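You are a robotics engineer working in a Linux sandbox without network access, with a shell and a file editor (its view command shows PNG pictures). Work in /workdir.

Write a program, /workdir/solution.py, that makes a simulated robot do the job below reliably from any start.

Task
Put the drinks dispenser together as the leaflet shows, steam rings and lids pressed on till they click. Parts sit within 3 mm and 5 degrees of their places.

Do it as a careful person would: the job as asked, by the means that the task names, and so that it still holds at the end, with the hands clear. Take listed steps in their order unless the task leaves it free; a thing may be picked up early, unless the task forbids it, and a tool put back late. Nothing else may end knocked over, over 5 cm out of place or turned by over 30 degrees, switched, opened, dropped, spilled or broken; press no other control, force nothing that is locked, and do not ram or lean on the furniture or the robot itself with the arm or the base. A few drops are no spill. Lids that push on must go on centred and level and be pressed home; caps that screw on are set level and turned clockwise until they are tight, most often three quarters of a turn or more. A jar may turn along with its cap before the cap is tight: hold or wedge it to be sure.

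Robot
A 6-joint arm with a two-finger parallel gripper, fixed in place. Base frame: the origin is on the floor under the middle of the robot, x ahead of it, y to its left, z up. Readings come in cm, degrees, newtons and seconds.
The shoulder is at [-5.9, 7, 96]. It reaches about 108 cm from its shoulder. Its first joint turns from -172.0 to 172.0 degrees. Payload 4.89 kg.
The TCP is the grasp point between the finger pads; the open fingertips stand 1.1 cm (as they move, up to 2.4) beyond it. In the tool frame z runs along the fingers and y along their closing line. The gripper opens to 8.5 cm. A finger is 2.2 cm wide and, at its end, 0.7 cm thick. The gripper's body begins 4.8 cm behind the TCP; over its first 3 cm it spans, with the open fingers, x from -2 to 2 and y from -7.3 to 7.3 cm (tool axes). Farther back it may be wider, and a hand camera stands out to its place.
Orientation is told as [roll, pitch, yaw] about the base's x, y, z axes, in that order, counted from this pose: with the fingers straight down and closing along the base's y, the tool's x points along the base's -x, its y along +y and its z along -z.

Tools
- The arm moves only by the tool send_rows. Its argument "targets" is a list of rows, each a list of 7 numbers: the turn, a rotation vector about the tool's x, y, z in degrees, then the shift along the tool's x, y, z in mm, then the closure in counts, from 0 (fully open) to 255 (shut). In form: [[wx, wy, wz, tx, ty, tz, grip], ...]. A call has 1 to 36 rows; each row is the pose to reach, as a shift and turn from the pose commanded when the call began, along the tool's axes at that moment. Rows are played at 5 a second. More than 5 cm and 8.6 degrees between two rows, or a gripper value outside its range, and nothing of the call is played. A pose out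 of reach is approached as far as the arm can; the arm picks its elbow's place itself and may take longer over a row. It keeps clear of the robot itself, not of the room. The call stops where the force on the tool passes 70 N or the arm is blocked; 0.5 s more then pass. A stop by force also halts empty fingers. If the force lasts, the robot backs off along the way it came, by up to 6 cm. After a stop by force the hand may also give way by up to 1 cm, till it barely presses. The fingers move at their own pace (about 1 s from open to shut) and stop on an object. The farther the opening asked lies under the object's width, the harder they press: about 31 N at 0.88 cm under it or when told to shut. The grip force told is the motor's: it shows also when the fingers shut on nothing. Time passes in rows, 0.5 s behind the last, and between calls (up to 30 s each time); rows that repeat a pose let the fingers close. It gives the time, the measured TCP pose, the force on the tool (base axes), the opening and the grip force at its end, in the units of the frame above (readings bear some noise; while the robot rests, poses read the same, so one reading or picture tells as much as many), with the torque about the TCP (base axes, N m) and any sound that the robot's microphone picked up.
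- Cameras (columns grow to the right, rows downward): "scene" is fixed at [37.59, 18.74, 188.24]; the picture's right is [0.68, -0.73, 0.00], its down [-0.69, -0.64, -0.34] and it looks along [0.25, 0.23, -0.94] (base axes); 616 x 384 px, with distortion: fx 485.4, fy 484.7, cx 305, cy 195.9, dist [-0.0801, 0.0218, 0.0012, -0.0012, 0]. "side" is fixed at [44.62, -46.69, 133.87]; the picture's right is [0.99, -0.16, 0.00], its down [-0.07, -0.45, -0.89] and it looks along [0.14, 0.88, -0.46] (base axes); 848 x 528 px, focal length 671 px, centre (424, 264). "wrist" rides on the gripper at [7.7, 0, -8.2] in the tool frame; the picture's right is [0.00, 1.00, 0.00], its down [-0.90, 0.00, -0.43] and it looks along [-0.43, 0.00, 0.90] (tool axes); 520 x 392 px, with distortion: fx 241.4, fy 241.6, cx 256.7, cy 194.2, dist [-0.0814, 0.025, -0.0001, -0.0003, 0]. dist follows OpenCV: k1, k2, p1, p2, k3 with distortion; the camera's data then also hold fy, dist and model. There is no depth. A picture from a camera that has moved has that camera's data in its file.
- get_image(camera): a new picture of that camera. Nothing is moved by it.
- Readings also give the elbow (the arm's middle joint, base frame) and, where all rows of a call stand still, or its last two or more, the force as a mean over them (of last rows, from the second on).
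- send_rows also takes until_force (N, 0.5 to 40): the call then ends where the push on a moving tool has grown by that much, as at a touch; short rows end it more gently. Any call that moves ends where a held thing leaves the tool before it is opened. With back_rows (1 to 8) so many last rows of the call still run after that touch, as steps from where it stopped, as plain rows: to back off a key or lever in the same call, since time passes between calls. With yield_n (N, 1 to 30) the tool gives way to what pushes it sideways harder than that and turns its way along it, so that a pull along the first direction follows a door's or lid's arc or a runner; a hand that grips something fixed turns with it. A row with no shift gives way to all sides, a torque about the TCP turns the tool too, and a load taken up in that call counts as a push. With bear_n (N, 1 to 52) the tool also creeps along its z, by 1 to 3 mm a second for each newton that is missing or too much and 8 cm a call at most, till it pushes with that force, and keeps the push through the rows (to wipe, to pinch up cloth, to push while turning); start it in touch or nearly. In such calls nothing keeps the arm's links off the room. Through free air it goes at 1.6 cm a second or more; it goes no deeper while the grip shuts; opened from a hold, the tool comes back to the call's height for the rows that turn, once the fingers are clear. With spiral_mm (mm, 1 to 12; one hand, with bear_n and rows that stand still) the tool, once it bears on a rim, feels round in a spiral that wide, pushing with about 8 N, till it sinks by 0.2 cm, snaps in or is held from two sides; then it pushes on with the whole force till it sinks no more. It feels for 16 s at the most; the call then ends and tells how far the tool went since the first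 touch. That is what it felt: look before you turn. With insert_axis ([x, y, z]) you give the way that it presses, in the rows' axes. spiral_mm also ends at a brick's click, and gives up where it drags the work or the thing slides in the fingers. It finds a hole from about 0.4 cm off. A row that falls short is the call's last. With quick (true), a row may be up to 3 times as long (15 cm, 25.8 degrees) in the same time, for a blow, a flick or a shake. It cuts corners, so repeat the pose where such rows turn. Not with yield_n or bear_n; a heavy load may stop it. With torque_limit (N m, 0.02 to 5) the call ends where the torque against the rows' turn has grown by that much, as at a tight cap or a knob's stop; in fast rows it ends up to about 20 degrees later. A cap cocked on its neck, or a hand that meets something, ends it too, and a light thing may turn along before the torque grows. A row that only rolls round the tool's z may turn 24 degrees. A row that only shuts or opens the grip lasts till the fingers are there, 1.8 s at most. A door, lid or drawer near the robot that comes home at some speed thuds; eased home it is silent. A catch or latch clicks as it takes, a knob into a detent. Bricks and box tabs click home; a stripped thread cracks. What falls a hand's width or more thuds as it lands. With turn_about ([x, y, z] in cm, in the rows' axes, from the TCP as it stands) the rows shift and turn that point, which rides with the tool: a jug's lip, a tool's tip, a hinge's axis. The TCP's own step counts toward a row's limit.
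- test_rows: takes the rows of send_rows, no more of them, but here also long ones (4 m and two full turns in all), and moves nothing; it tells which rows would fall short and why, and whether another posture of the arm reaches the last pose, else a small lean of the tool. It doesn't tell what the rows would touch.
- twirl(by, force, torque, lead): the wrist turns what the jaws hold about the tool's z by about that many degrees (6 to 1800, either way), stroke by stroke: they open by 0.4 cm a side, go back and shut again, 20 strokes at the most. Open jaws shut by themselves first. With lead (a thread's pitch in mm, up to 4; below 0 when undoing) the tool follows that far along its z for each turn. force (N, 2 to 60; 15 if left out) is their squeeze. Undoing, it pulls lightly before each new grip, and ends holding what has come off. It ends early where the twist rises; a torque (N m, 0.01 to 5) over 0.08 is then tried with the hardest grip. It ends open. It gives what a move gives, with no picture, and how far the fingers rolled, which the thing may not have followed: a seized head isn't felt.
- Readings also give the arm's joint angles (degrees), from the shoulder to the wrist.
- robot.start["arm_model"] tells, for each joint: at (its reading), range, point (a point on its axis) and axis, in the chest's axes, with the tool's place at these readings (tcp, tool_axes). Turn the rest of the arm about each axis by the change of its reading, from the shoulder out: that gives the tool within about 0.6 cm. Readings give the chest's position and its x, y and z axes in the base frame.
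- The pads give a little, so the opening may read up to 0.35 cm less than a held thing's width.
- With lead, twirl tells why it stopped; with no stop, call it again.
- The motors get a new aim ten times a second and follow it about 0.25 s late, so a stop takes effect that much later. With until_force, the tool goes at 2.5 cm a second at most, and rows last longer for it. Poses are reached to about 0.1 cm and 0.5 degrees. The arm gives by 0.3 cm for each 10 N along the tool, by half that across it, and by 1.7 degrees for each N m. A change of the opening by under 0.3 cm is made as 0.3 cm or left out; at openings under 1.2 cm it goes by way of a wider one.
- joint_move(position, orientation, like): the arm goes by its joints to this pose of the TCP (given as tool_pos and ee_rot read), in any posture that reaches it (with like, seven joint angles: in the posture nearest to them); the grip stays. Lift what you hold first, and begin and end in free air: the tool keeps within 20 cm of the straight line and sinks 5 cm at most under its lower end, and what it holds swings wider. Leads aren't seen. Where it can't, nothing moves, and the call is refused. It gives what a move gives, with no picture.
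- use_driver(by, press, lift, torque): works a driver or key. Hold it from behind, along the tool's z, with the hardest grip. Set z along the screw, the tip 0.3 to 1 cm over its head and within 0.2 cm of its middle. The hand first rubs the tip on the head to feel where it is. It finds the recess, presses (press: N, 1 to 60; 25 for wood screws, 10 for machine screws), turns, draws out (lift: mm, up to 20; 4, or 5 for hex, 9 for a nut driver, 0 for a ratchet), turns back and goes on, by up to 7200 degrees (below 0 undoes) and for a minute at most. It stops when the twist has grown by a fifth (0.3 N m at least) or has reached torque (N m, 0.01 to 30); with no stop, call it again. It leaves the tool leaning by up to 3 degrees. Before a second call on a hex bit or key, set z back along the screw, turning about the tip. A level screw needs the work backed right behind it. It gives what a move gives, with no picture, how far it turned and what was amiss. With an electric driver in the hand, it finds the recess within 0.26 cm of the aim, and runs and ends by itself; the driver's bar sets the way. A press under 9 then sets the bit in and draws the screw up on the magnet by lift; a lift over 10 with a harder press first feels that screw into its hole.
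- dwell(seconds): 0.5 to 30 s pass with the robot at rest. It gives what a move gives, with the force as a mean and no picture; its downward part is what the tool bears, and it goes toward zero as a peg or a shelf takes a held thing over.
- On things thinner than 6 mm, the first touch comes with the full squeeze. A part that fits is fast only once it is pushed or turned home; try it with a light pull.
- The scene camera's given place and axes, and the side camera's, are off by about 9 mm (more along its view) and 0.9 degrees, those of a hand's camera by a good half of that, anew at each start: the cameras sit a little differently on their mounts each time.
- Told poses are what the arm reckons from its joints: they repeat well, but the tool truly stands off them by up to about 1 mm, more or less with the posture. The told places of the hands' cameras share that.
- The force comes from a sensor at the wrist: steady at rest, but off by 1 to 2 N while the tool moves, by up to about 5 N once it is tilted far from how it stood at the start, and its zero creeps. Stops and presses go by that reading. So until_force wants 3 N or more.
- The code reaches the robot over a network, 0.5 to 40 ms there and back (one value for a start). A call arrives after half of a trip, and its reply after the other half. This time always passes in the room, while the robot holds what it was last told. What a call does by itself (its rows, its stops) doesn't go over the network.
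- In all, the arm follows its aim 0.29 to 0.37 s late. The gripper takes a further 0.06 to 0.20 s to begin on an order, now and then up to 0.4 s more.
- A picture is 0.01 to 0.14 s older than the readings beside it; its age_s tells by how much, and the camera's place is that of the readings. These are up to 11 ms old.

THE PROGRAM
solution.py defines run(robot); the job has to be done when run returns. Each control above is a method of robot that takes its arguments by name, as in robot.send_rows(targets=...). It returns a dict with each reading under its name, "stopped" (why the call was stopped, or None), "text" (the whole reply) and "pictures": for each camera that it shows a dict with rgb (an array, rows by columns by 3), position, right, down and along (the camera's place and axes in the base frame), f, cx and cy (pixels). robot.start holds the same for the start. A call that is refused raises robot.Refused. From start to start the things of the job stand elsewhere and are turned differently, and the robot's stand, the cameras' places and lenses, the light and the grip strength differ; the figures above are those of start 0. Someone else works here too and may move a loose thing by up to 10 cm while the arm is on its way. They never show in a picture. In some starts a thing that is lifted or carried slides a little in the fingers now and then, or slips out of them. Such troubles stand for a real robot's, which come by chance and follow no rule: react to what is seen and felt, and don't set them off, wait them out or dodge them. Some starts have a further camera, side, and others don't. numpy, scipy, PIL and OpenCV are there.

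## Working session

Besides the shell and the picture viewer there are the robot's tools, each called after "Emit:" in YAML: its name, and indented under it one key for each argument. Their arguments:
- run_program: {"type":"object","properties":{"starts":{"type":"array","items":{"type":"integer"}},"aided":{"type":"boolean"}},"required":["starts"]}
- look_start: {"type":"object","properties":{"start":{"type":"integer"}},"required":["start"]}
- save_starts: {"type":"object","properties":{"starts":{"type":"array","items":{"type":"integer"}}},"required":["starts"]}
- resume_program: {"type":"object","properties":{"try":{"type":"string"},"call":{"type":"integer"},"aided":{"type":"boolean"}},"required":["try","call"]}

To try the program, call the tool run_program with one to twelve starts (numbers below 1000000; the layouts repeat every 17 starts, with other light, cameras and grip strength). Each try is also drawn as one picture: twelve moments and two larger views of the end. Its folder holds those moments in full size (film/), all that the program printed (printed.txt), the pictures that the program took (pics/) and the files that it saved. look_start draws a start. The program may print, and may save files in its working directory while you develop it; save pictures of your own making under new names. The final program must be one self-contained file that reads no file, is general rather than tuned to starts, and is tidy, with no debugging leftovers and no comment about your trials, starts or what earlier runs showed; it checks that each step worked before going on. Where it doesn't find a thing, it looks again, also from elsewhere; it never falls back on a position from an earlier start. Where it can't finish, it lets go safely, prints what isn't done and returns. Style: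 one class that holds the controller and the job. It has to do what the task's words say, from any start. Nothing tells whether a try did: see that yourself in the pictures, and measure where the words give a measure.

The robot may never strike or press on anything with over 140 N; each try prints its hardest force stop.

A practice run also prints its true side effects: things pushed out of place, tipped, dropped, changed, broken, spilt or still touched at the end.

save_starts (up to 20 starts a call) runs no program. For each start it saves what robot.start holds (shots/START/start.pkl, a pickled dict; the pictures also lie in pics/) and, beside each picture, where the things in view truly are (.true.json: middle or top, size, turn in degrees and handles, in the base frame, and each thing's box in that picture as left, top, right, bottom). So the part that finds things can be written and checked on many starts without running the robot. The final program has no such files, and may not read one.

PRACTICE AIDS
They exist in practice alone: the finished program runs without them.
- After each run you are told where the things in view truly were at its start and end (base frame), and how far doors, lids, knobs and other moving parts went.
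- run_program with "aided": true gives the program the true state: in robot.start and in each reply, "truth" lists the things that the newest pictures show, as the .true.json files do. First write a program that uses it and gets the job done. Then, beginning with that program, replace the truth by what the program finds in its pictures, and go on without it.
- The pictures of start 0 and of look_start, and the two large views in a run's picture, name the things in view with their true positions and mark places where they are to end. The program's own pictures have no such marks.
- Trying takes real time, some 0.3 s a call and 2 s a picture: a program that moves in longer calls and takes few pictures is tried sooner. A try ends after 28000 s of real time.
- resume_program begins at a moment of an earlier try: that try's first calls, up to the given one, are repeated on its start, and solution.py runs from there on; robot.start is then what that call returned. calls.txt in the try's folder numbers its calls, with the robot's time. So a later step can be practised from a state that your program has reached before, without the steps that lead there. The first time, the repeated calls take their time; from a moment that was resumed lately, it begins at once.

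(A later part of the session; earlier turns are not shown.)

```bash
cd /workdir; ls; ls dev src; wc -l src/*.py
```

```text
dev
pics
runs
shots
solution.py
src
start0
dev:
all8.sh
ba.py
base.py
base2.py
body.pkl
build.py
cal.pkl
cam.py
collect.py
f1.py
f2.py
fitdev.py
kin.py
lib.py
matplotlib_free.py
rect.py
sheet.py
t1.py
t10.py
t11.py
t12.py
t2.py
t3.py
t4.py
t5.py
t6.py
t7.py
t8.py
t9.py
v1.py

src:
a_geometry.py
b_shapes.py
c_vision.py
  166 src/a_geometry.py
  175 src/b_shapes.py
  400 src/c_vision.py
  741 total
```

```bash
cd /workdir; cat src/a_geometry.py src/b_shapes.py
```

```text
"""Assembles the drinks dispenser in the leaflet's order.

Lengths are in cm, poses are 4 x 4 matrices in the robot's base frame. Every thing has a small solid model.
The models are fitted to the edges in the wrist camera's pictures, and they also serve to choose grips and paths
that touch nothing.
"""
from itertools import product
from types import SimpleNamespace

import cv2
import numpy as np
from scipy import ndimage
from scipy.spatial import ConvexHull
from scipy.spatial.transform import Rotation

X, Y, Z = np.eye(3)


# ---------------------------------------------------------------- poses

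def norm(v):
    return np.linalg.norm(v, axis=-1)


def unit(v):
    return v / np.maximum(norm(v), 1e-9)[..., None]


def frame(rotation=np.eye(3), place=(0, 0, 0)):
    rotation, place = np.asarray(rotation, float), np.asarray(place, float)
    pose = np.zeros(np.broadcast_shapes(rotation.shape[:-2], place.shape[:-1]) + (4, 4))
    pose[..., :3, :3], pose[..., :3, 3], pose[..., 3, 3] = rotation, place, 1
    return pose


def shift(*place):
    return frame(place=place[0] if len(place) == 1 else place)


def turn(axis, degrees):
    return frame(Rotation.from_rotvec(np.multiply.outer(np.radians(degrees), axis)).as_matrix())


def twist(step):
    """The pose for a shift (first three) and a rotation vector (last three)."""
    return frame(Rotation.from_rotvec(step[3:]).as_matrix(), step[:3])


def untwist(pose):
    return np.concatenate([pose[..., :3, 3], Rotation.from_matrix(pose[..., :3, :3]).as_rotvec()], -1)


def inverse(pose):
    back = np.swapaxes(pose[..., :3, :3], -1, -2)
    return frame(back, -(back @ pose[..., :3, 3:])[..., 0])


def moved(pose, points):
    return points @ np.swapaxes(pose[..., :3, :3], -1, -2) + pose[..., None, :3, 3]


def angle_between(a, b):
    return np.degrees(np.arccos(np.clip((a * b).sum(-1), -1, 1)))


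def heading(pose):
    return np.degrees(np.arctan2(pose[1, 0], pose[0, 0]))


def bearing(degrees):
    a = np.radians(degrees)
    return np.stack([np.cos(a), np.sin(a), 0 * a], -1)


def blend(start, end, shares):
    """Poses on the straight way from start to end."""
    swing = Rotation.from_matrix(end[:3, :3] @ start[:3, :3].T).as_rotvec()
    shares = np.asarray(shares, float)[:, None]
    return frame(Rotation.from_rotvec(shares * swing).as_matrix() @ start[:3, :3],
                 start[:3, 3] + shares * (end[:3, 3] - start[:3, 3]))


def gaps(path):
    """Shift and turn (degrees) between the poses of a path."""
    steps = untwist(inverse(path[:-1]) @ path[1:])
    return norm(steps[:, :3]), np.degrees(norm(steps[:, 3:]))


def line(*poses, step=0.5):
    path = [poses[0][None]]
    for start, end in zip(poses, poses[1:]):
        far, swing = gaps(np.array([start, end]))
        count = int(max(far[0] / step, swing[0] / (4 * step))) + 1
        path.append(blend(start, end, np.arange(1, count + 1) / count))
    return np.concatenate(path)


# ---------------------------------------------------------------- the arm and the hand

UPPER_ARM, FOREARM, SIDE_STEP, WRIST_LINK, HAND_LENGTH = 42.5, 39.2, 13.4, 10.0, 24.2
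FULL_STRETCH = 81.4
FULL_OPENING = 8.5
FINGERS_DOWN = np.diag([-1.0, 1.0, -1.0])
CAMERA_MOUNT = frame(np.array([[0, 1, 0], [-0.9031, 0, -0.4294], [-0.4294, 0, 0.9031]]).T, (7.7, 0, -8.2))


def posture(poses, shoulder):
    """For tool poses: base turn, reach and height of the wrist, slope of the wrist link, wrist bend, tool roll."""
    along = poses[..., :3, 2]
    wrist = poses[..., :3, 3] - HAND_LENGTH * along - shoulder
    base = np.arctan2(wrist[..., 1], wrist[..., 0]) - np.arcsin(SIDE_STEP / np.maximum(norm(wrist[..., :2]), 14))
    out, across = bearing(np.degrees(base)), bearing(np.degrees(base) + 90)
    link = unit(np.cross(along, across))
    inner = wrist - WRIST_LINK * link
    return np.stack([base, (inner * out).sum(-1), inner[..., 2], np.arctan2(link[..., 2], (link * out).sum(-1)),
                     np.radians(angle_between(along, across)),
                     np.arctan2((poses[..., :3, 1] * link).sum(-1), -(poses[..., :3, 0] * link).sum(-1))], -1)


def arm_frames(q, shoulder):
    """For postures: the tool pose and the points elbow, forearm's end, wrist, hand's root."""
    base, reach, height, slope, bend, roll = (q[..., i, None] for i in range(6))
    out, across = bearing(np.degrees(q[..., 0])), bearing(np.degrees(q[..., 0]) + 90)
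    link = np.cos(slope) * out + np.sin(slope) * Z
    along = np.cos(bend) * across + np.sin(bend) * np.cross(across, link)
    tool_x = np.sin(roll) * np.cross(link, along) - np.cos(roll) * link
    inner = shoulder + reach * out + height * Z
    root = inner + SIDE_STEP * across + WRIST_LINK * link
    span = np.hypot(reach, height)
    lean = np.arctan2(height, reach) + np.arccos(np.clip(
        (UPPER_ARM ** 2 + span ** 2 - FOREARM ** 2) / (2 * UPPER_ARM * span), -1, 1))
    elbow = shoulder + UPPER_ARM * (np.cos(lean) * out + np.sin(lean) * Z)
    pose = frame(np.stack([tool_x, np.cross(along, tool_x), along], -1), root + HAND_LENGTH * along)
    return pose, elbow, inner, inner + SIDE_STEP * across, root


def stretch(q):
    return np.hypot(q[..., 1], q[..., 2])


def reachable(q):
    return ((stretch(q) < FULL_STRETCH) & (q[..., 1] > 22) & (abs(q[..., 0]) < np.radians(165))
            & (abs(q[..., 3]) < np.radians(80)) & (abs(q[..., 4] - np.pi / 2) < np.radians(72))
            & (abs(q[..., 5]) < np.radians(170)))


def fingertip(opening):
    """How far the fingertips stand beyond the TCP."""
    return np.sqrt(5.714 ** 2 - (opening / 2 - 0.49) ** 2) - 3.203


def hand_balls(opening):
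    """Balls (x, y, z, radius) that fill the hand at this opening, in the tool frame. The pads come first."""
    half, tip = opening / 2, fingertip(opening)
    inner, outer = np.array([half + 0.75, tip - 4.45]), np.array([half + 2.55, tip - 5.1])
    knuckle = np.array([np.interp(opening, (0, 5), (5.7, 6.25)), np.interp(opening, (0, 5.25, 8.5), (-6.5, -7.7, -8.95))])
    finger = [(x, half + 0.35, tip - back, 0.35) for x in (-0.75, 0, 0.75) for back in np.arange(0.35, 3.75, 0.6)]
    finger += [(x, half + y, tip, 0) for x in (-1.1, 0, 1.1) for y in (0, 0.7)]
    finger += [(x, half + 0.82, tip - back, 0.5) for x in (-0.55, 0.55) for back in (1.1, 1.9, 2.7, 3.5)]
    for start, end, count, wide, radius in ((inner, outer, 3, 0.7, 0.7), (inner, (1.3, -7.75), 4, 1.15, 0.7),
                                            (outer, knuckle, 5, 0.55, 0.75), (knuckle, (3, -10), 3, 0.5, 0.9)):
        finger += [(x, y, z, radius) for y, z in np.linspace(start, end, count) for x in (-wide, wide)]
    rest = [(0, y, -6.45, 1.55) for y in (-1.3, 0, 1.3)] + [(0, y, -8.4, 2) for y in (-2.5, 0, 2.5)]
    rest += [(0, 0, z, 4) for z in (-12.8, -15, -18)] + [(0, 0, -21, 4.6), (8.15, 0, -10, 2), (5.8, 0, -11.2, 1.2)]
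    rest += [(-4.4, y, z, 1.6) for y in (-0.7, 0.7) for z in (-9.7, -11.4)]
    return np.concatenate([np.stack([finger, np.multiply(finger, (1, -1, 1, 1))], 1).reshape(-1, 4), rest])


# ---------------------------------------------------------------- solid models

def block(x, y, z):
    """A box from three ranges; a single number stands for plus and minus that much."""
    return np.array([(-a, a) if np.isscalar(a) else sorted(a) for a in (x, y, z)], float).T


def corners(box):
    return np.array(list(product(*box.T)))


def lattice(low, high, step):
    axes = [(a + b) / 2 + step * (np.arange(n) - (n - 1) / 2)
            for a, b in zip(low, high) for n in [int((b - a) / step + 1e-6) + 1]]
    return np.stack(np.meshgrid(*axes, indexing="ij"), -1).reshape(-1, len(axes))


def box_distance(boxes, points):
    beyond = abs(points[..., None, :] - boxes.mean(-2)) - np.ptp(boxes, axis=-2) / 2
    return norm(np.maximum(beyond, 0)) + np.minimum(beyond.max(-1), 0)


def distance(shape, points):
    """Signed distance of points (n x 3, in the shape's frame) from its surface."""
    found = box_distance(shape.boxes, points).min(1, initial=np.inf)
    if len(shape.profile):
        start, side = shape.profile, np.roll(shape.profile, -1, 0) - shape.profile
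        flat = np.stack([norm(points[:, :2]), points[:, 2]], -1)[:, None] - start
        share = np.clip((flat * side).sum(-1) / (side * side).sum(-1), 0, 1)
        level = flat[..., 1] / np.where(side[:, 1] == 0, 1e-12, side[:, 1])
        crossed = ((flat[..., 1] < 0) != (flat[..., 1] < side[:, 1])) & (flat[..., 0] < level * side[:, 0])
        found = np.minimum(found, norm(flat - share[..., None] * side).min(1) * (1 - 2 * (crossed.sum(1) % 2)))
    return found


def pierces(boxes, eye, rays):
    """Which boxes each ray meets between the eye and its end."""
    near, far = 0, 1
    for axis in range(3):
        a, b = (boxes[:, :, axis].T - eye[axis])[:, None] / (rays[:, axis, None] + 1e-12)
        near, far = np.maximum(near, np.minimum(a, b)), np.minimum(far, np.maximum(a, b))
    return near < far


def blocks(shape, eye, rays):
    """Whether the shape lies on each ray, between the eye and the ray's end."""
    met = pierces(shape.bounds[None], eye, rays)[:, 0]
    if not met.any():
        return met
    rays = rays[met]
    hit = pierces(shape.boxes, eye, rays).any(1)
    if len(shape.profile):
        (r0, z0), (dr, dz) = shape.profile.T, (np.roll(shape.profile, -1, 0) - shape.profile).T
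        dz = np.where(dz == 0, 1e-3, dz)
        radius, growth = dz * r0 + dr * (eye[2] - z0), dr * rays[:, 2:]
        a = dz ** 2 * (rays[:, :2] ** 2).sum(1)[:, None] - growth ** 2
        b = dz ** 2 * (rays[:, :2] @ eye[:2])[:, None] - radius * growth
        square = b * b - a * (dz ** 2 * (eye[:2] @ eye[:2]) - radius ** 2)
        for sign in (-1, 1):
            at = (sign * np.sqrt(np.maximum(square, 0)) - b) / np.where(a == 0, 1e-12, a)
            share = (eye[2] + at * rays[:, 2:] - z0) / dz
            hit |= ((square > 0) & (at > 0) & (at < 1) & (share >= 0) & (share <= 1)).any(1)
    met[met] = hit
    return met


def along_line(start, end, step):
    count = int(norm(end - start) / step) + 1
    points = start + (np.arange(count) + 0.5)[:, None] / count * (end - start)
    return np.stack([points, np.tile(unit(end - start), (count, 1))], 1)


def along_circle(centre, radius, step):
    angles = np.linspace(0, 360, 4 * int(1.5 * radius / step + 2), endpoint=False)
    return np.stack([centre + radius * bearing(angles), bearing(angles + 90)], 1)


def along_box(box, step):
    ends = corners(box)
    return np.concatenate([along_line(a, b, step) for a in ends for b in ends
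                           if (b > a).sum() == 1 and (b >= a).all()])


def some(points, count):
    return points[np.random.default_rng(0).permutation(len(points))[:count]]


def solid(name, boxes=(), profile=(), marks=(), step=0.35, rests=(), leans=(), **more):
    """A model from boxes and a (radius, height) profile round the z axis.

    Marks are further edges on its faces. Rests and leans are the turns from upright (axis, degrees) in which it
    may lie on the flat or be propped up.
    It holds its edges (points with their directions), points on its skin and the corners of its convex pieces.
    """
    shape = SimpleNamespace(name=name, boxes=np.reshape(boxes, (-1, 2, 3)), profile=np.reshape(profile, (-1, 2)),
                            step=step, rests=[np.eye(4)] + [turn(*tip) for tip in rests], **more)
    shape.tips = shape.rests + [turn(*tip) for tip in leans]
    shape.round = len(shape.profile) > 0 and shape.profile[:, 0].max() > 1
    edges = [along_circle(z * Z, r, step) for r, z in shape.profile if r > 0]
    for box in shape.boxes:
        points, ways = along_box(box, step).swapaxes(0, 1)
        across, up = np.roll(ways, 1, 1), np.roll(ways, 2, 1)
        filled = sum(distance(shape, points + 0.03 * (a * across + b * up)) < 0 for a in (-1, 1) for b in (-1, 1))
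        edges.append(np.stack([points, ways], 1)[filled % 2 == 1])
    shape.rim = np.concatenate([np.concatenate(edges)[:, 0]] + [corners(box) for box in shape.boxes])
    shape.edges = np.concatenate(edges + list(marks))
    shape.bounds = np.array([shape.rim.min(0), shape.rim.max(0)])
    shape.middle, shape.radius = shape.bounds.mean(0), norm(shape.rim - shape.bounds.mean(0)).max()
    skin = [along_circle(z * Z, r, 2 * step)[:, 0] for ends in zip(shape.profile, np.roll(shape.profile, -1, 0))
            for r, z in along_line(*ends, 2 * step)[:, 0] if r > 0]
    for (low, high), axis in product(shape.boxes, np.eye(3, dtype=bool)):
        inner = lattice(low, np.maximum(low, high - step), 2 * step) + np.minimum(step, high - low) / 2
        skin += [np.unique(np.where(axis, side, inner), axis=0) for side in (low, high)]
    skin = np.concatenate(skin)
    shape.skin = skin[distance(shape, skin) > -0.01]
    ring = bearing(np.arange(0, 360, 30))
    shape.pieces = [corners(box) for box in shape.boxes] + [
        np.concatenate([r0 * ring + z0 * Z, r1 * ring + z1 * Z])
        for (r0, z0), (r1, z1) in zip(shape.profile, shape.profile[1:]) if z1 > z0]
    return shape


PITCH = 7.8
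HOLE_Y, SEAT_Y, BAY_Y = -4.5, 3.9, -5.2
FLOOR_Z, SHELF_Z, TOP_Z = 1.2, 11.7, 15.0
LANES = (-PITCH, 0.0, PITCH)
SIDES = (-1, 1)
LEANS = [(X, a) for a in (25, 50, 130, 155)]

BODY = solid(
    "body", step=0.7,
    boxes=[block(11.9, (-0.7, 8.3), (0, TOP_Z)), block(12, (-8.2, -0.7), (0, FLOOR_Z)),
           block(12, (-7.9, -0.7), (10.5, SHELF_Z)), block(10.15, (-2.1, -0.7), (FLOOR_Z, 2.1))]
    + [block((10.15 * s, 10.95 * s), (-8.2, -0.7), (FLOOR_Z, 2.1)) for s in SIDES]
    + [block((x + 2.78 * s, x + 3.18 * s), (SEAT_Y - 3, SEAT_Y + 3), (TOP_Z, 15.6)) for x in LANES for s in SIDES]
    + [block((x - 2.2, x + 2.2), (SEAT_Y + 3.68 * s, SEAT_Y + 4.08 * s), (TOP_Z, 15.6)) for x in LANES for s in SIDES],
    marks=[along_circle(np.array([x, HOLE_Y, SHELF_Z]), 0.95, 0.25) for x in LANES]
    + [along_box(block((x - 1.8, x + 1.8), (SEAT_Y - 1.4, SEAT_Y + 1.4), (15.02, 15.02)), 0.7) for x in LANES])
PAN = solid(
    "drip pan", step=0.5,
    boxes=[block(10, 3, (0, 0.3)), block(1.8, (-7, -3), (0.2, 1.2))]
    + [block(10, (2.7 * s, 3 * s), (0, 1.4)) for s in SIDES] + [block((9.7 * s, 10 * s), 3, (0, 1.4)) for s in SIDES])
GRID = solid(
    "drip grid", step=0.5,
    boxes=[block(10, (y - 0.3, y + 0.3), (0.5, 1.1)) for y in np.arange(-2.5, 3)]
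    + [block((x - 0.3, x + 0.3), 2.55, (0, 0.5)) for x in (-9.2, 0, 9.2)])
NOZZLE = solid(
    "nozzle", step=0.25, rests=[(X, 76), (X, 180)], leans=LEANS + [(X, 100)],
    profile=[(0.4, 0), (0.85, 0), (0.85, 2.2), (1.4, 2.2), (1.4, 3.2), (0.4, 3.2)])
FUNNEL = solid(
    "funnel", rests=[(X, 71.6), (X, 180)], leans=LEANS + [(X, 100)],
    profile=[(1.5, 0), (1.8, 0), (1.8, 1.3), (2.6, 2.4), (2.6, 3.4), (2.3, 3.4), (2.3, 2.4), (1.5, 1.3), (0.5, 1.3),
             (0.5, 1.0), (1.5, 1.0)])
RING = solid(
    "steam ring", rests=[(X, 90), (X, 180)], leans=LEANS,
    profile=[(1.3, 0), (2.22, 0), (2.22, 0.6), (2.6, 0.6), (2.6, 1.4), (1.3, 1.4)])
CANISTER = solid(
    "canister", step=0.45, rests=[(Y, 90), (Y, -90), (X, -90), (X, 180)], leans=[(X, 125), (X, 15)],
    boxes=[block(2.7, 3.6, (0, 0.3)), block(0.9, (-9.2, -3.6), (1.65, 2.6))]
    + [block(2.7, (3.3 * s, 3.6 * s), (0, 6.6)) for s in SIDES] + [block((2.4 * s, 2.7 * s), 3.6, (0, 6.6)) for s in SIDES],
    profile=[(0, 0.3), (0.27, 0.3), (0.27, 1.7), (0, 1.7)])
STIRRER = solid(
    "stirrer", step=0.3, rests=[(X, 90), (X, 103)], leans=LEANS + [(X, 70)],
    boxes=[block((0.6 * s, 1.9 * s), 0.14, (0.4, 2.35)) for s in SIDES]
    + [block(0.14, (0.6 * s, 1.9 * s), (0.4, 2.35)) for s in SIDES],
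    profile=[(0.35, 0), (1.9, 0), (1.9, 0.4), (0.7, 0.4), (0.7, 5.6), (0, 5.6), (0, 1.6), (0.35, 1.6)])
LID = solid(
    "lid", rests=[(X, 180), (Y, 152), (Y, -152)], leans=[(X, 20), (Y, 20), (X, 80), (Y, 80)],
    boxes=[block(2.3, 3.23, (0, 0.6)), block(2.7, 3.6, (0.6, 1.4)), block(0.5, 1.75, (1.4, 2.55))])
HOLDER = solid("holder", profile=[(0.96, 0), (1.65, 0), (1.65, 1.15), (0.96, 1.15)])
BOARD = solid("board", step=1.0, boxes=[block(14, 16.5, (0, 1))])
LEAFLET = solid("leaflet", step=1.5, boxes=[block(21, (0, 30), (0, 0.1))])
LEAFLET.tips = [turn(X, 60)]
```

```bash
cd /workdir; cat src/c_vision.py
```

```text
# ---------------------------------------------------------------- pictures

COLOURS = ("table", "board", "grey", "white", "paper", "blue", "red", "orange", "brown", "green")
WOOD = np.array([1, 0.84, 0.47])


def hues(light):
    hue, saturation, value = cv2.split(cv2.cvtColor(light.astype(np.float32), cv2.COLOR_RGB2HSV))
    return (hue + 40) % 360 - 40, saturation, value, saturation * value


def white_balance(views):
    """Gains that bring the table's wood to a fixed colour."""
    light = np.concatenate([view.light[view.clear][::7] for view in views])[None]
    hue, saturation, value, _ = hues(light)
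    wood = (hue > 34) & (hue < 75) & (saturation > 0.35) & (value > 0.08)
    unclipped = light[wood & (value < 0.95)]
    return WOOD / np.median(unclipped / unclipped[:, :1], 0) / np.median(value[wood])


def classify(view, gains):
    """Marks each pixel with one bit for each colour that it may have."""
    hue, saturation, value, chroma = hues(cv2.GaussianBlur(view.light, (0, 0), 0.5) * gains)

    def tinted(low, high, least):
        return (hue > low) & (hue <= high) & (saturation > least)

    grey, vivid = saturation < 0.36, (chroma > 0.44) | ((saturation > 0.955) & (chroma > 0.08))
    masks = (tinted(37, 65, 0.3), tinted(24, 37, 0.3) & ~vivid | tinted(28, 37, 0.3), grey, grey & (value > 0.1),
             (saturation < 0.25) & (value > 0.3), tinted(200, 245, 0.42), tinted(-15, 7, 0.7) & (chroma > 0.03),
             tinted(7, 26, 0.4) & vivid, tinted(4, 21, 0.2) & ~vivid, tinted(85, 175, 0.25))
    view.colours = sum(mask.astype(np.uint16) << bit for bit, mask in enumerate(masks))


def has_colour(view, pixels, *names):
    return pick(view.colours, pixels) & sum(1 << COLOURS.index(name) for name in names) > 0


def project(view, points):
    """Pixels of points in the base frame; those outside the lens's field go far off the picture."""
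    local = (points - view.pose[:3, 3]) @ view.pose[:3, :3]
    depth = np.maximum(local[..., 2], 1e-3)
    x, y = local[..., 0] / depth, local[..., 1] / depth
    square = x * x + y * y
    k1, k2, p1, p2 = view.distortion[:4]
    gain = 1 + square * (k1 + square * k2)
    bent = np.stack([x * gain + 2 * p1 * x * y + p2 * (square + 2 * x * x),
                     y * gain + 2 * p2 * x * y + p1 * (square + 2 * y * y)], -1)
    return np.where((square < 2.6)[..., None], bent * view.focal + view.centre, -1000)


def make_view(picture, opening, correction):
    """A wrist picture with its lens, its corrected pose and the mask of what the hand leaves clear."""
    axes = Rotation.from_matrix(np.transpose([picture[k] for k in ("right", "down", "along")])).as_matrix()
    rgb = np.asarray(picture["rgb"], np.float32)
    view = SimpleNamespace(rgb=rgb, light=cv2.GaussianBlur((rgb / 255) ** 2.2, (0, 0), 0.5),
                           focal=np.array([picture["f"], picture.get("fy", picture["f"])]),
                           centre=np.array([picture["cx"], picture["cy"]]), distortion=picture.get("dist", [0] * 4),
                           told=frame(axes, picture["position"]), pose=CAMERA_MOUNT @ correction)
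    clear = np.zeros(rgb.shape[:2], np.uint8)
    clear[4:-4, 4:-4] = 1
    balls = hand_balls(opening)
    depths = (balls[:, :3] - view.pose[:3, 3]) @ view.pose[:3, 2]
    for pixel, size in zip(project(view, balls[:, :3]), view.focal[0] * (balls[:, 3] + 0.15) / np.maximum(depths, 1)):
        cv2.circle(clear, tuple(pixel.astype(int).tolist()), int(size), 0, -1)
    view.clear, view.pose = clear > 0, view.told @ correction
    return view


def pick(image, pixels):
    column, row = np.moveaxis(np.clip(np.rint(pixels), 0, np.array(image.shape[1::-1]) - 1).astype(int), -1, 0)
    return image[row, column]


def hidden(view, points, things, slack=0.1):
    """Which points are covered by the things."""
    eye = view.pose[:3, 3]
    rays = points - eye
    rays = rays * (1 - slack / norm(rays))[:, None]
    covered = np.zeros(len(points), bool)
    for thing in things:
        axes = thing.pose[:3, :3]
        covered |= blocks(thing.shape, (eye - thing.pose[:3, 3]) @ axes, rays @ axes)
    return covered


def outline(shape, eye):
    """The shape's edges and the limbs of its round faces as seen from the eye, in its own frame."""
    found = [shape.edges]
    for (r0, z0), (r1, z1) in zip(shape.profile, shape.profile[1:]):
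        if z1 > z0:
            cosine = (r0 + (r1 - r0) / (z1 - z0) * (eye[2] - z0)) / max(norm(eye[:2]), 1e-6)
            for side in SIDES if abs(cosine) < 1 else ():
                out = bearing(np.degrees(np.arctan2(eye[1], eye[0]) + side * np.arccos(cosine)))
                found.append(along_line(r0 * out + z0 * Z, r1 * out + z1 * Z, 0.7 * shape.step))
    return np.concatenate(found)


def match_edges(view, thing, others, reach):
    """Looks for the thing's visible edges within reach (pixels) of where its pose puts them.

    Gives the edges' points, their normals in the picture, the offsets to the steps found and their strengths.
    """
    edges = outline(thing.shape, moved(inverse(thing.pose), view.pose[None, :3, 3])[0])
    points, ways = moved(thing.pose, edges[:, 0]), edges[:, 1] @ thing.pose[:3, :3].T
    pixels = project(view, points)
    seen = pick(view.clear, pixels) & (abs((ways * unit(points - view.pose[:3, 3])).sum(1)) < 0.97)
    seen[seen] = ~hidden(view, points[seen], [thing] + others)
    points, ways, pixels = points[seen], ways[seen], pixels[seen]
    if not len(points):
        return points, pixels, np.zeros(0), np.zeros(0)
    tangents = unit(project(view, points + 0.02 * ways) - pixels)
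    normals = tangents[:, ::-1] * (1, -1)
    offsets = np.arange(-reach - 1, reach + 1.1, 0.5)
    strips = (pixels[:, None] + normals[:, None] * offsets[:, None]).astype(np.float32)
    light = sum(cv2.remap(view.light, strips + np.float32(s * tangents[:, None]), None, cv2.INTER_CUBIC)
                for s in (-1, 0, 1)) / 3
    steps = norm(light[:, 2:] - light[:, :-2])
    before, here, after = steps[:, :-2], steps[:, 1:-1], steps[:, 2:]
    contrast = here / (norm(light[:, 2:-2]) + 0.01) ** 0.7 * (here >= before) * (here > after)
    offsets = offsets[2:-2]
    best = np.arange(len(points)), (np.sqrt(contrast) * np.exp(-(offsets / reach) ** 2)).argmax(1)
    fine = 0.25 * (before[best] - after[best]) / np.minimum(before[best] - 2 * here[best] + after[best], -1e-9)
    return points, normals, (offsets[best[1]] + fine) * (contrast[best] > 0), np.clip(contrast[best] / 0.12 - 0.2, 0, 1)


def edge_equations(view, thing, others, reach):
    """Linear equations for a small move of the thing (about its middle, base axes) and of the camera (its own axes).

    Each row is six terms for the thing, six for the camera, the offset in pixels and the edge's weight.
    """
    points, normals, offsets, weights = match_edges(view, thing, others, reach)
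    local = (points - view.pose[:3, 3]) @ view.pose[:3, :3]
    slope = view.focal[0] / local[:, 2:] * np.column_stack([normals, -(normals * local[:, :2]).sum(1) / local[:, 2]])
    pull = slope @ view.pose[:3, :3].T
    return np.column_stack([pull, np.cross(points - middle(thing), pull), -slope, -np.cross(local, slope), offsets, weights])


def solve(terms, offsets, weights, reach, stiffness, drift):
    """The robust least-squares step, with a spring that pulls back the drift so far."""
    step = np.zeros(terms.shape[1])
    for _ in range(5):
        trust = 0.3 * weights / (1 + ((terms @ step - offsets) / (0.3 * reach)) ** 2) / reach
        step = np.linalg.solve(terms.T @ (terms * trust[:, None]) + stiffness, terms.T @ (trust * offsets) - stiffness @ drift)
    return step


def middle(thing):
    return thing.pose[:3, :3] @ thing.shape.middle + thing.pose[:3, 3]


def put(thing, pose):
    return SimpleNamespace(**{**vars(thing), "pose": pose})


def nudged(thing, step):
    return put(thing, shift(middle(thing)) @ twist(step) @ shift(-middle(thing)) @ thing.pose)


def springs(spread, axes=np.eye(3)):
    """The stiffness for these spreads (cm, then degrees) along and about the axes."""
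    both = np.kron(np.eye(2), axes)
    return both @ np.diag(np.concatenate([spread[:3], np.radians(spread[3:])]) ** -2.0) @ both.T


def in_front(view, thing, others):
    """Those of the others that may cover the thing in this view."""
    rays = np.array([middle(t) for t in [thing] + others]) - view.pose[:3, 3]
    sizes = np.degrees(np.arcsin(np.minimum(np.array([t.shape.radius + 0.5 for t in [thing] + others]) / norm(rays), 1)))
    return [t for t, near in zip(others, angle_between(rays[1:], rays[0]) < sizes[0] + sizes[1:]) if near]


def fit(thing, views, others, stiffness, reaches=(5, 3, 2, 1.5, 1.5)):
    """The thing, moved until its edges lie on those in the pictures."""
    covers = [in_front(view, thing, others) for view in views]
    drift = np.zeros(6)
    for reach in reaches:
        rows = np.concatenate([edge_equations(view, thing, cover, reach) for view, cover in zip(views, covers)])
        step = solve(rows[:, :6], rows[:, 12], rows[:, 13], reach, stiffness, drift)
        thing, drift = nudged(thing, step), drift + step
    return thing


def calibrate(body, views, correction):
    """Fits the body and the camera's place on the hand together. Gives both, and corrects the views."""
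    stiffness = np.diag(np.concatenate([np.diag(springs((5, 5, 5, 0.02, 0.02, 20))), np.diag(springs((1, 1, 1, 1, 1, 1)))]))
    for reach in (14, 14, 10, 10, 7, 7, 5, 4, 3, 2, 1.5, 1.5):
        rows = np.concatenate([edge_equations(view, body, [], reach) for view in views])
        step = solve(rows[:, :12], rows[:, 12], rows[:, 13], reach, stiffness, np.concatenate([np.zeros(6), untwist(correction)]))
        body, correction = nudged(body, step[:6]), correction @ twist(step[6:])
        for view in views:
            view.pose = view.told @ correction
    return body, correction


def sightings(view, points, colour, things):
    """Which points are in sight and show the colour, and which are in sight."""
    pixels = project(view, points)
    seen = pick(view.clear, pixels)
    seen[seen] = ~hidden(view, points[seen], things)
    return seen & has_colour(view, pixels, *colour.split()), seen


def judge(thing, views, others):
    """Notes how well the pictures bear the thing out: its match (0 to 1) and the weight of its evidence."""
    good = edges = coloured = spots = 0
    skin = moved(thing.pose, thing.shape.skin)
    for view in views:
        cover = in_front(view, thing, others)
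        _, _, offsets, weights = match_edges(view, thing, cover, 1.5)
        good, edges = good + (weights * np.exp(-(offsets / 0.9) ** 2)).sum(), edges + len(weights)
        yes, seen = sightings(view, skin, thing.colour, [thing] + cover)
        coloured, spots = coloured + yes.sum(), spots + seen.sum()
    thing.match = good / (edges + 10) * min(1, 0.35 + coloured / (spots + 3))
    thing.evidence = (thing.match - 0.25) * edges ** 0.5
    return thing


# ---------------------------------------------------------------- finding things

SURE, LIKELY = 0.52, 0.3


def inset(table, points):
    """How far points lie inside the table's edge."""
    return -(points[..., :2] @ table.sides[:, :2].T + table.sides[:, 2]).max(-1)


def testimony(view, points, colour, things, table):
    """The weights for and against the colour at each point. Grey says little in front of what is grey itself."""
    yes, seen = sightings(view, points, colour, things)
    against, weights = seen & ~yes, yes.astype(float)
    if colour in ("grey", "white"):
        eye = view.pose[:3, 3]
        ground = eye + (points[yes] - eye) * ((eye[2] - table.level) / np.maximum(eye[2] - points[yes, 2:], 1))
        weights[yes] = np.where((inset(table, ground) < 0.5) | hidden(view, ground, things), 0.1, 1)
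    return weights, against


def votes(views, points, colour, things, table=None):
    """For each point, the share of the views with a sight of it that show the colour there."""
    yes, no = np.sum([testimony(view, points.reshape(-1, 3), colour, things, table) for view in views], 0)
    return (yes / (yes + no + 0.5)).reshape(points.shape[:-1])


def sheet_of(low, high, height, step):
    """A level lattice with two index axes."""
    points = lattice((*low, height), (*high, height), step)
    return points.reshape(len(np.unique(points[:, 0])), -1, 3)


def find_table(views, body):
    """The convex polygon round all the wood that lies at the level of the body's foot."""
    grid = sheet_of(body.pose[:2, 3] - 90, body.pose[:2, 3] + 90, body.pose[2, 3], 0.8)
    wood = ndimage.binary_opening(votes(views, grid, "table board", [body]) > 0.7)
    labels, _ = ndimage.label(ndimage.binary_dilation(wood, iterations=3))
    points = grid[wood & (np.bincount(labels[wood], minlength=labels.max() + 1) > 400)[labels]][:, :2]
    return SimpleNamespace(level=body.pose[2, 3], sides=ConvexHull(points).equations, low=points.min(0), high=points.max(0))


def best_views(views, place, things, count):
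    """The nearest views with a free sight of the place."""
    around = place + lattice((-2, -2, 0), (2, 2, 0), 1)
    worth = [sightings(view, around, "grey", things)[1].mean() / norm(view.pose[:3, 3] - place) for view in views]
    return [views[i] for i in np.argsort(worth)[::-1][:count] if worth[i] > 0]


def blobs(shape, colour, views, things, table, grid):
    """Places on the grid where a thing of this colour and size may be, the likeliest first."""
    inside = (inset(table, grid) > 0) & (norm(grid[..., :2]) < 112 + shape.radius / 2)
    share = np.zeros(inside.shape)
    for thing in things:
        if thing.shape is LEAFLET:
            inside[inside] = distance(LEAFLET, moved(inverse(thing.pose), grid[inside])) > 2.5
    share[inside] = votes(views, grid[inside], colour, things, table)
    size = np.ptp(shape.bounds, axis=0)[:2].min() / norm(grid[0, 1] - grid[0, 0])
    share = ndimage.gaussian_filter(share, 0.22 * size)
    peaks = (share == ndimage.maximum_filter(share, int(0.7 * size))) & (share > 0.15)
    return grid[peaks][np.argsort(-share[peaks])]


def coverage(shape, poses, moves, screens):
    """For each pose and move, how much of the colour the shape's outline covers on the screens, less the rest."""
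    merit = np.zeros((len(poses), len(moves)))
    centre = poses[0, :3, :3] @ shape.middle + poses[0, :3, 3]
    for screen in screens:
        def cast(points):
            local = (points - screen.eye) @ screen.axes.T
            return local[..., :2] / local[..., 2:] * screen.scale

        half = int(1.2 * shape.radius / screen.step) + 2
        pieces = [np.int32(8 * (cast(moved(poses, piece)) - cast(centre) + half)) for piece in shape.pieces]
        for i in range(len(poses)):
            mask = np.zeros((2 * half + 1,) * 2, np.float32)
            for piece in pieces:
                cv2.fillConvexPoly(mask, cv2.convexHull(piece[i]), 1, shift=3)
            sums = cv2.matchTemplate(screen.weights, mask, cv2.TM_CCORR)
            merit[i] += pick(sums, cast(centre + moves) + len(sums) // 2)
    return merit


def stances(shape, colour, views, things, table, place, level):
    """The poses near the place whose outlines cover the colour best: upright first, then the likeliest others."""
    step, play = 0.7 * shape.step, 0.5 * shape.radius + 0.8
    half = int((1.2 * shape.radius + 1.6 * play) / step) + 4
    screens = []
    for view in views:
        eye, ahead = view.pose[:3, 3], unit(place - view.pose[:3, 3])
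        right = unit(np.cross(view.pose[:3, 1], ahead))
        axes = np.array([right, np.cross(ahead, right), ahead])
        rays = place - eye + step * lattice((-half, -half), (half, half), 1)[:, ::-1] @ axes[:2]
        yes, no = testimony(view, eye + rays * (eye[2] - place[2]) / np.maximum(-rays[:, 2:], 1), colour, things, table)
        screens.append(SimpleNamespace(eye=eye, axes=axes, step=step, scale=norm(place - eye) / step,
                                       weights=np.float32(yes - 0.8 * no).reshape(2 * half + 1, -1)))

    def best(tip):
        centre = np.array([*place[:2], level + 0.5 - moved(tip, shape.rim - shape.middle)[:, 2].min()])
        for yaws, span, gap in ((np.arange(0, 360, 15), play, 1.5 * step), (np.arange(-10, 11, 2), 4 * step, step)):
            turned = turn(Z, yaws) @ tip
            moves = np.concatenate([lattice((-span, -span, z), (span, span, z), gap) for z in (-0.5, 0.5)])
            merit = coverage(shape, shift(centre) @ turned @ shift(-shape.middle), moves, screens)
            yaw, move = np.unravel_index(merit.argmax(), merit.shape)
            tip, centre = turned[yaw], centre + moves[move] * (1, 1, 0)
        return merit.max(), shift(centre + moves[move] * Z) @ tip @ shift(-shape.middle)

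    yield best(shape.tips[0])
    yield from sorted(map(best, shape.tips[1:]), key=lambda found: -found[0])[:3]


def tilt(thing):
    return angle_between(thing.pose[:3, 2], Z)


def aligned(pose, axis, towards):
    """The pose, turned about its origin by the least that brings an axis (base frame) to a new direction."""
    return frame(turn(unit(np.cross(axis, towards)), angle_between(axis, towards))[:3, :3] @ pose[:3, :3], pose[:3, 3])


def lowest(thing):
    return moved(thing.pose, thing.shape.rim)[:, 2].min()


def settle(thing, views, others, levels):
    """Prefers the thing at rest on the nearest of these levels, where the pictures allow that."""
    shape, up = thing.shape, thing.pose[2, :3]
    rests = np.array(shape.rests)[:, 2, :3]
    if shape.round:
        rests = np.column_stack([norm(rests[:, :2])[:, None] * unit(up[:2]), rests[:, 2]])
    rest = rests[np.argmax(rests @ up)]
    thing = judge(thing, views, others)
    flat = put(thing, aligned(thing.pose @ shift(shape.middle), thing.pose[:3, :3] @ rest, Z) @ shift(-shape.middle))
    drop = min((z - lowest(flat) for z in levels), key=abs)
    if angle_between(rest, up) > 14 or abs(drop) > 0.7:
        return thing
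    flat = fit(put(flat, shift(drop * Z) @ flat.pose), views, others, springs((1, 1, 0.005, 0.03, 0.03, 10)), (3, 2, 1.5, 1.5))
    flat = judge(flat, views, others)
    flat.evidence *= 1.5 if shape is PAN else 1.3 if rest[2] > 0.99 else 1.15
    return max(flat, thing, key=lambda t: t.evidence)


def overlap(thing, others):
    """How deep the thing reaches into the others."""
    skin = moved(thing.pose, thing.shape.skin)
    return max([0] + [(1.5 if t.shape is LEAFLET else 0) - distance(t.shape, moved(inverse(t.pose), skin)).min() for t in others
                      if norm(middle(t) - middle(thing)) < t.shape.radius + thing.shape.radius])


def recognise(shape, colour, views, things, table, place, level):
    """The thing that best explains the pictures near the place."""
    views = best_views(views, place, things, 6 if shape.radius < 12 else 12)
    best = SimpleNamespace(shape=shape, colour=colour, pose=shift(place - shape.middle), views=views, match=0, evidence=-99)
    near = [t for t in things if any(in_front(view, best, [t]) for view in views)]
    reaches = [max(1, 1.6 * shape.step) * r for r in (4, 3)] + [3, 2, 2, 1.5]
    for merit, pose in stances(shape, colour, views, near, table, place, level) if views else ():
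        for spin in () if merit <= 0 else (0, 30, 60) if shape is STIRRER else (0,):
            thing = fit(put(best, pose @ turn(Z, spin)), views, near, springs((1, 1, 0.6, 8, 8, 20)), reaches)
            best = max(best, settle(thing, views, near, (level, level + 1)), key=lambda t: t.evidence)
        if best.match > SURE + 0.08:
            break
    return best


def search(shape, colour, views, things, table, level, low, high, count):
    """Up to so many such things between two corners, the best first."""
    grid = sheet_of(low, high, level + 0.5 + moved(shape.tips[0], shape.middle[None])[0, 2], 1.5 * shape.step)
    found = []
    for place in blobs(shape, colour, views, things, table, grid)[:count + 6]:
        sure = [t for t in found if t.match > SURE]
        if len(sure) >= count:
            break
        if all(norm(middle(t) - place) > 0.7 * shape.radius for t in sure):
            found.append(recognise(shape, colour, views, things + sure, table, place, level))
    kept = []
    for thing in sorted(found, key=lambda t: -t.evidence):
        apart = all(norm(middle(t) - middle(thing)) > 0.9 * shape.radius for t in kept)
        if thing.match > LIKELY and apart and (shape is BOARD or overlap(thing, things) < 0.5):
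            kept.append(thing)
    return kept[:count]
```

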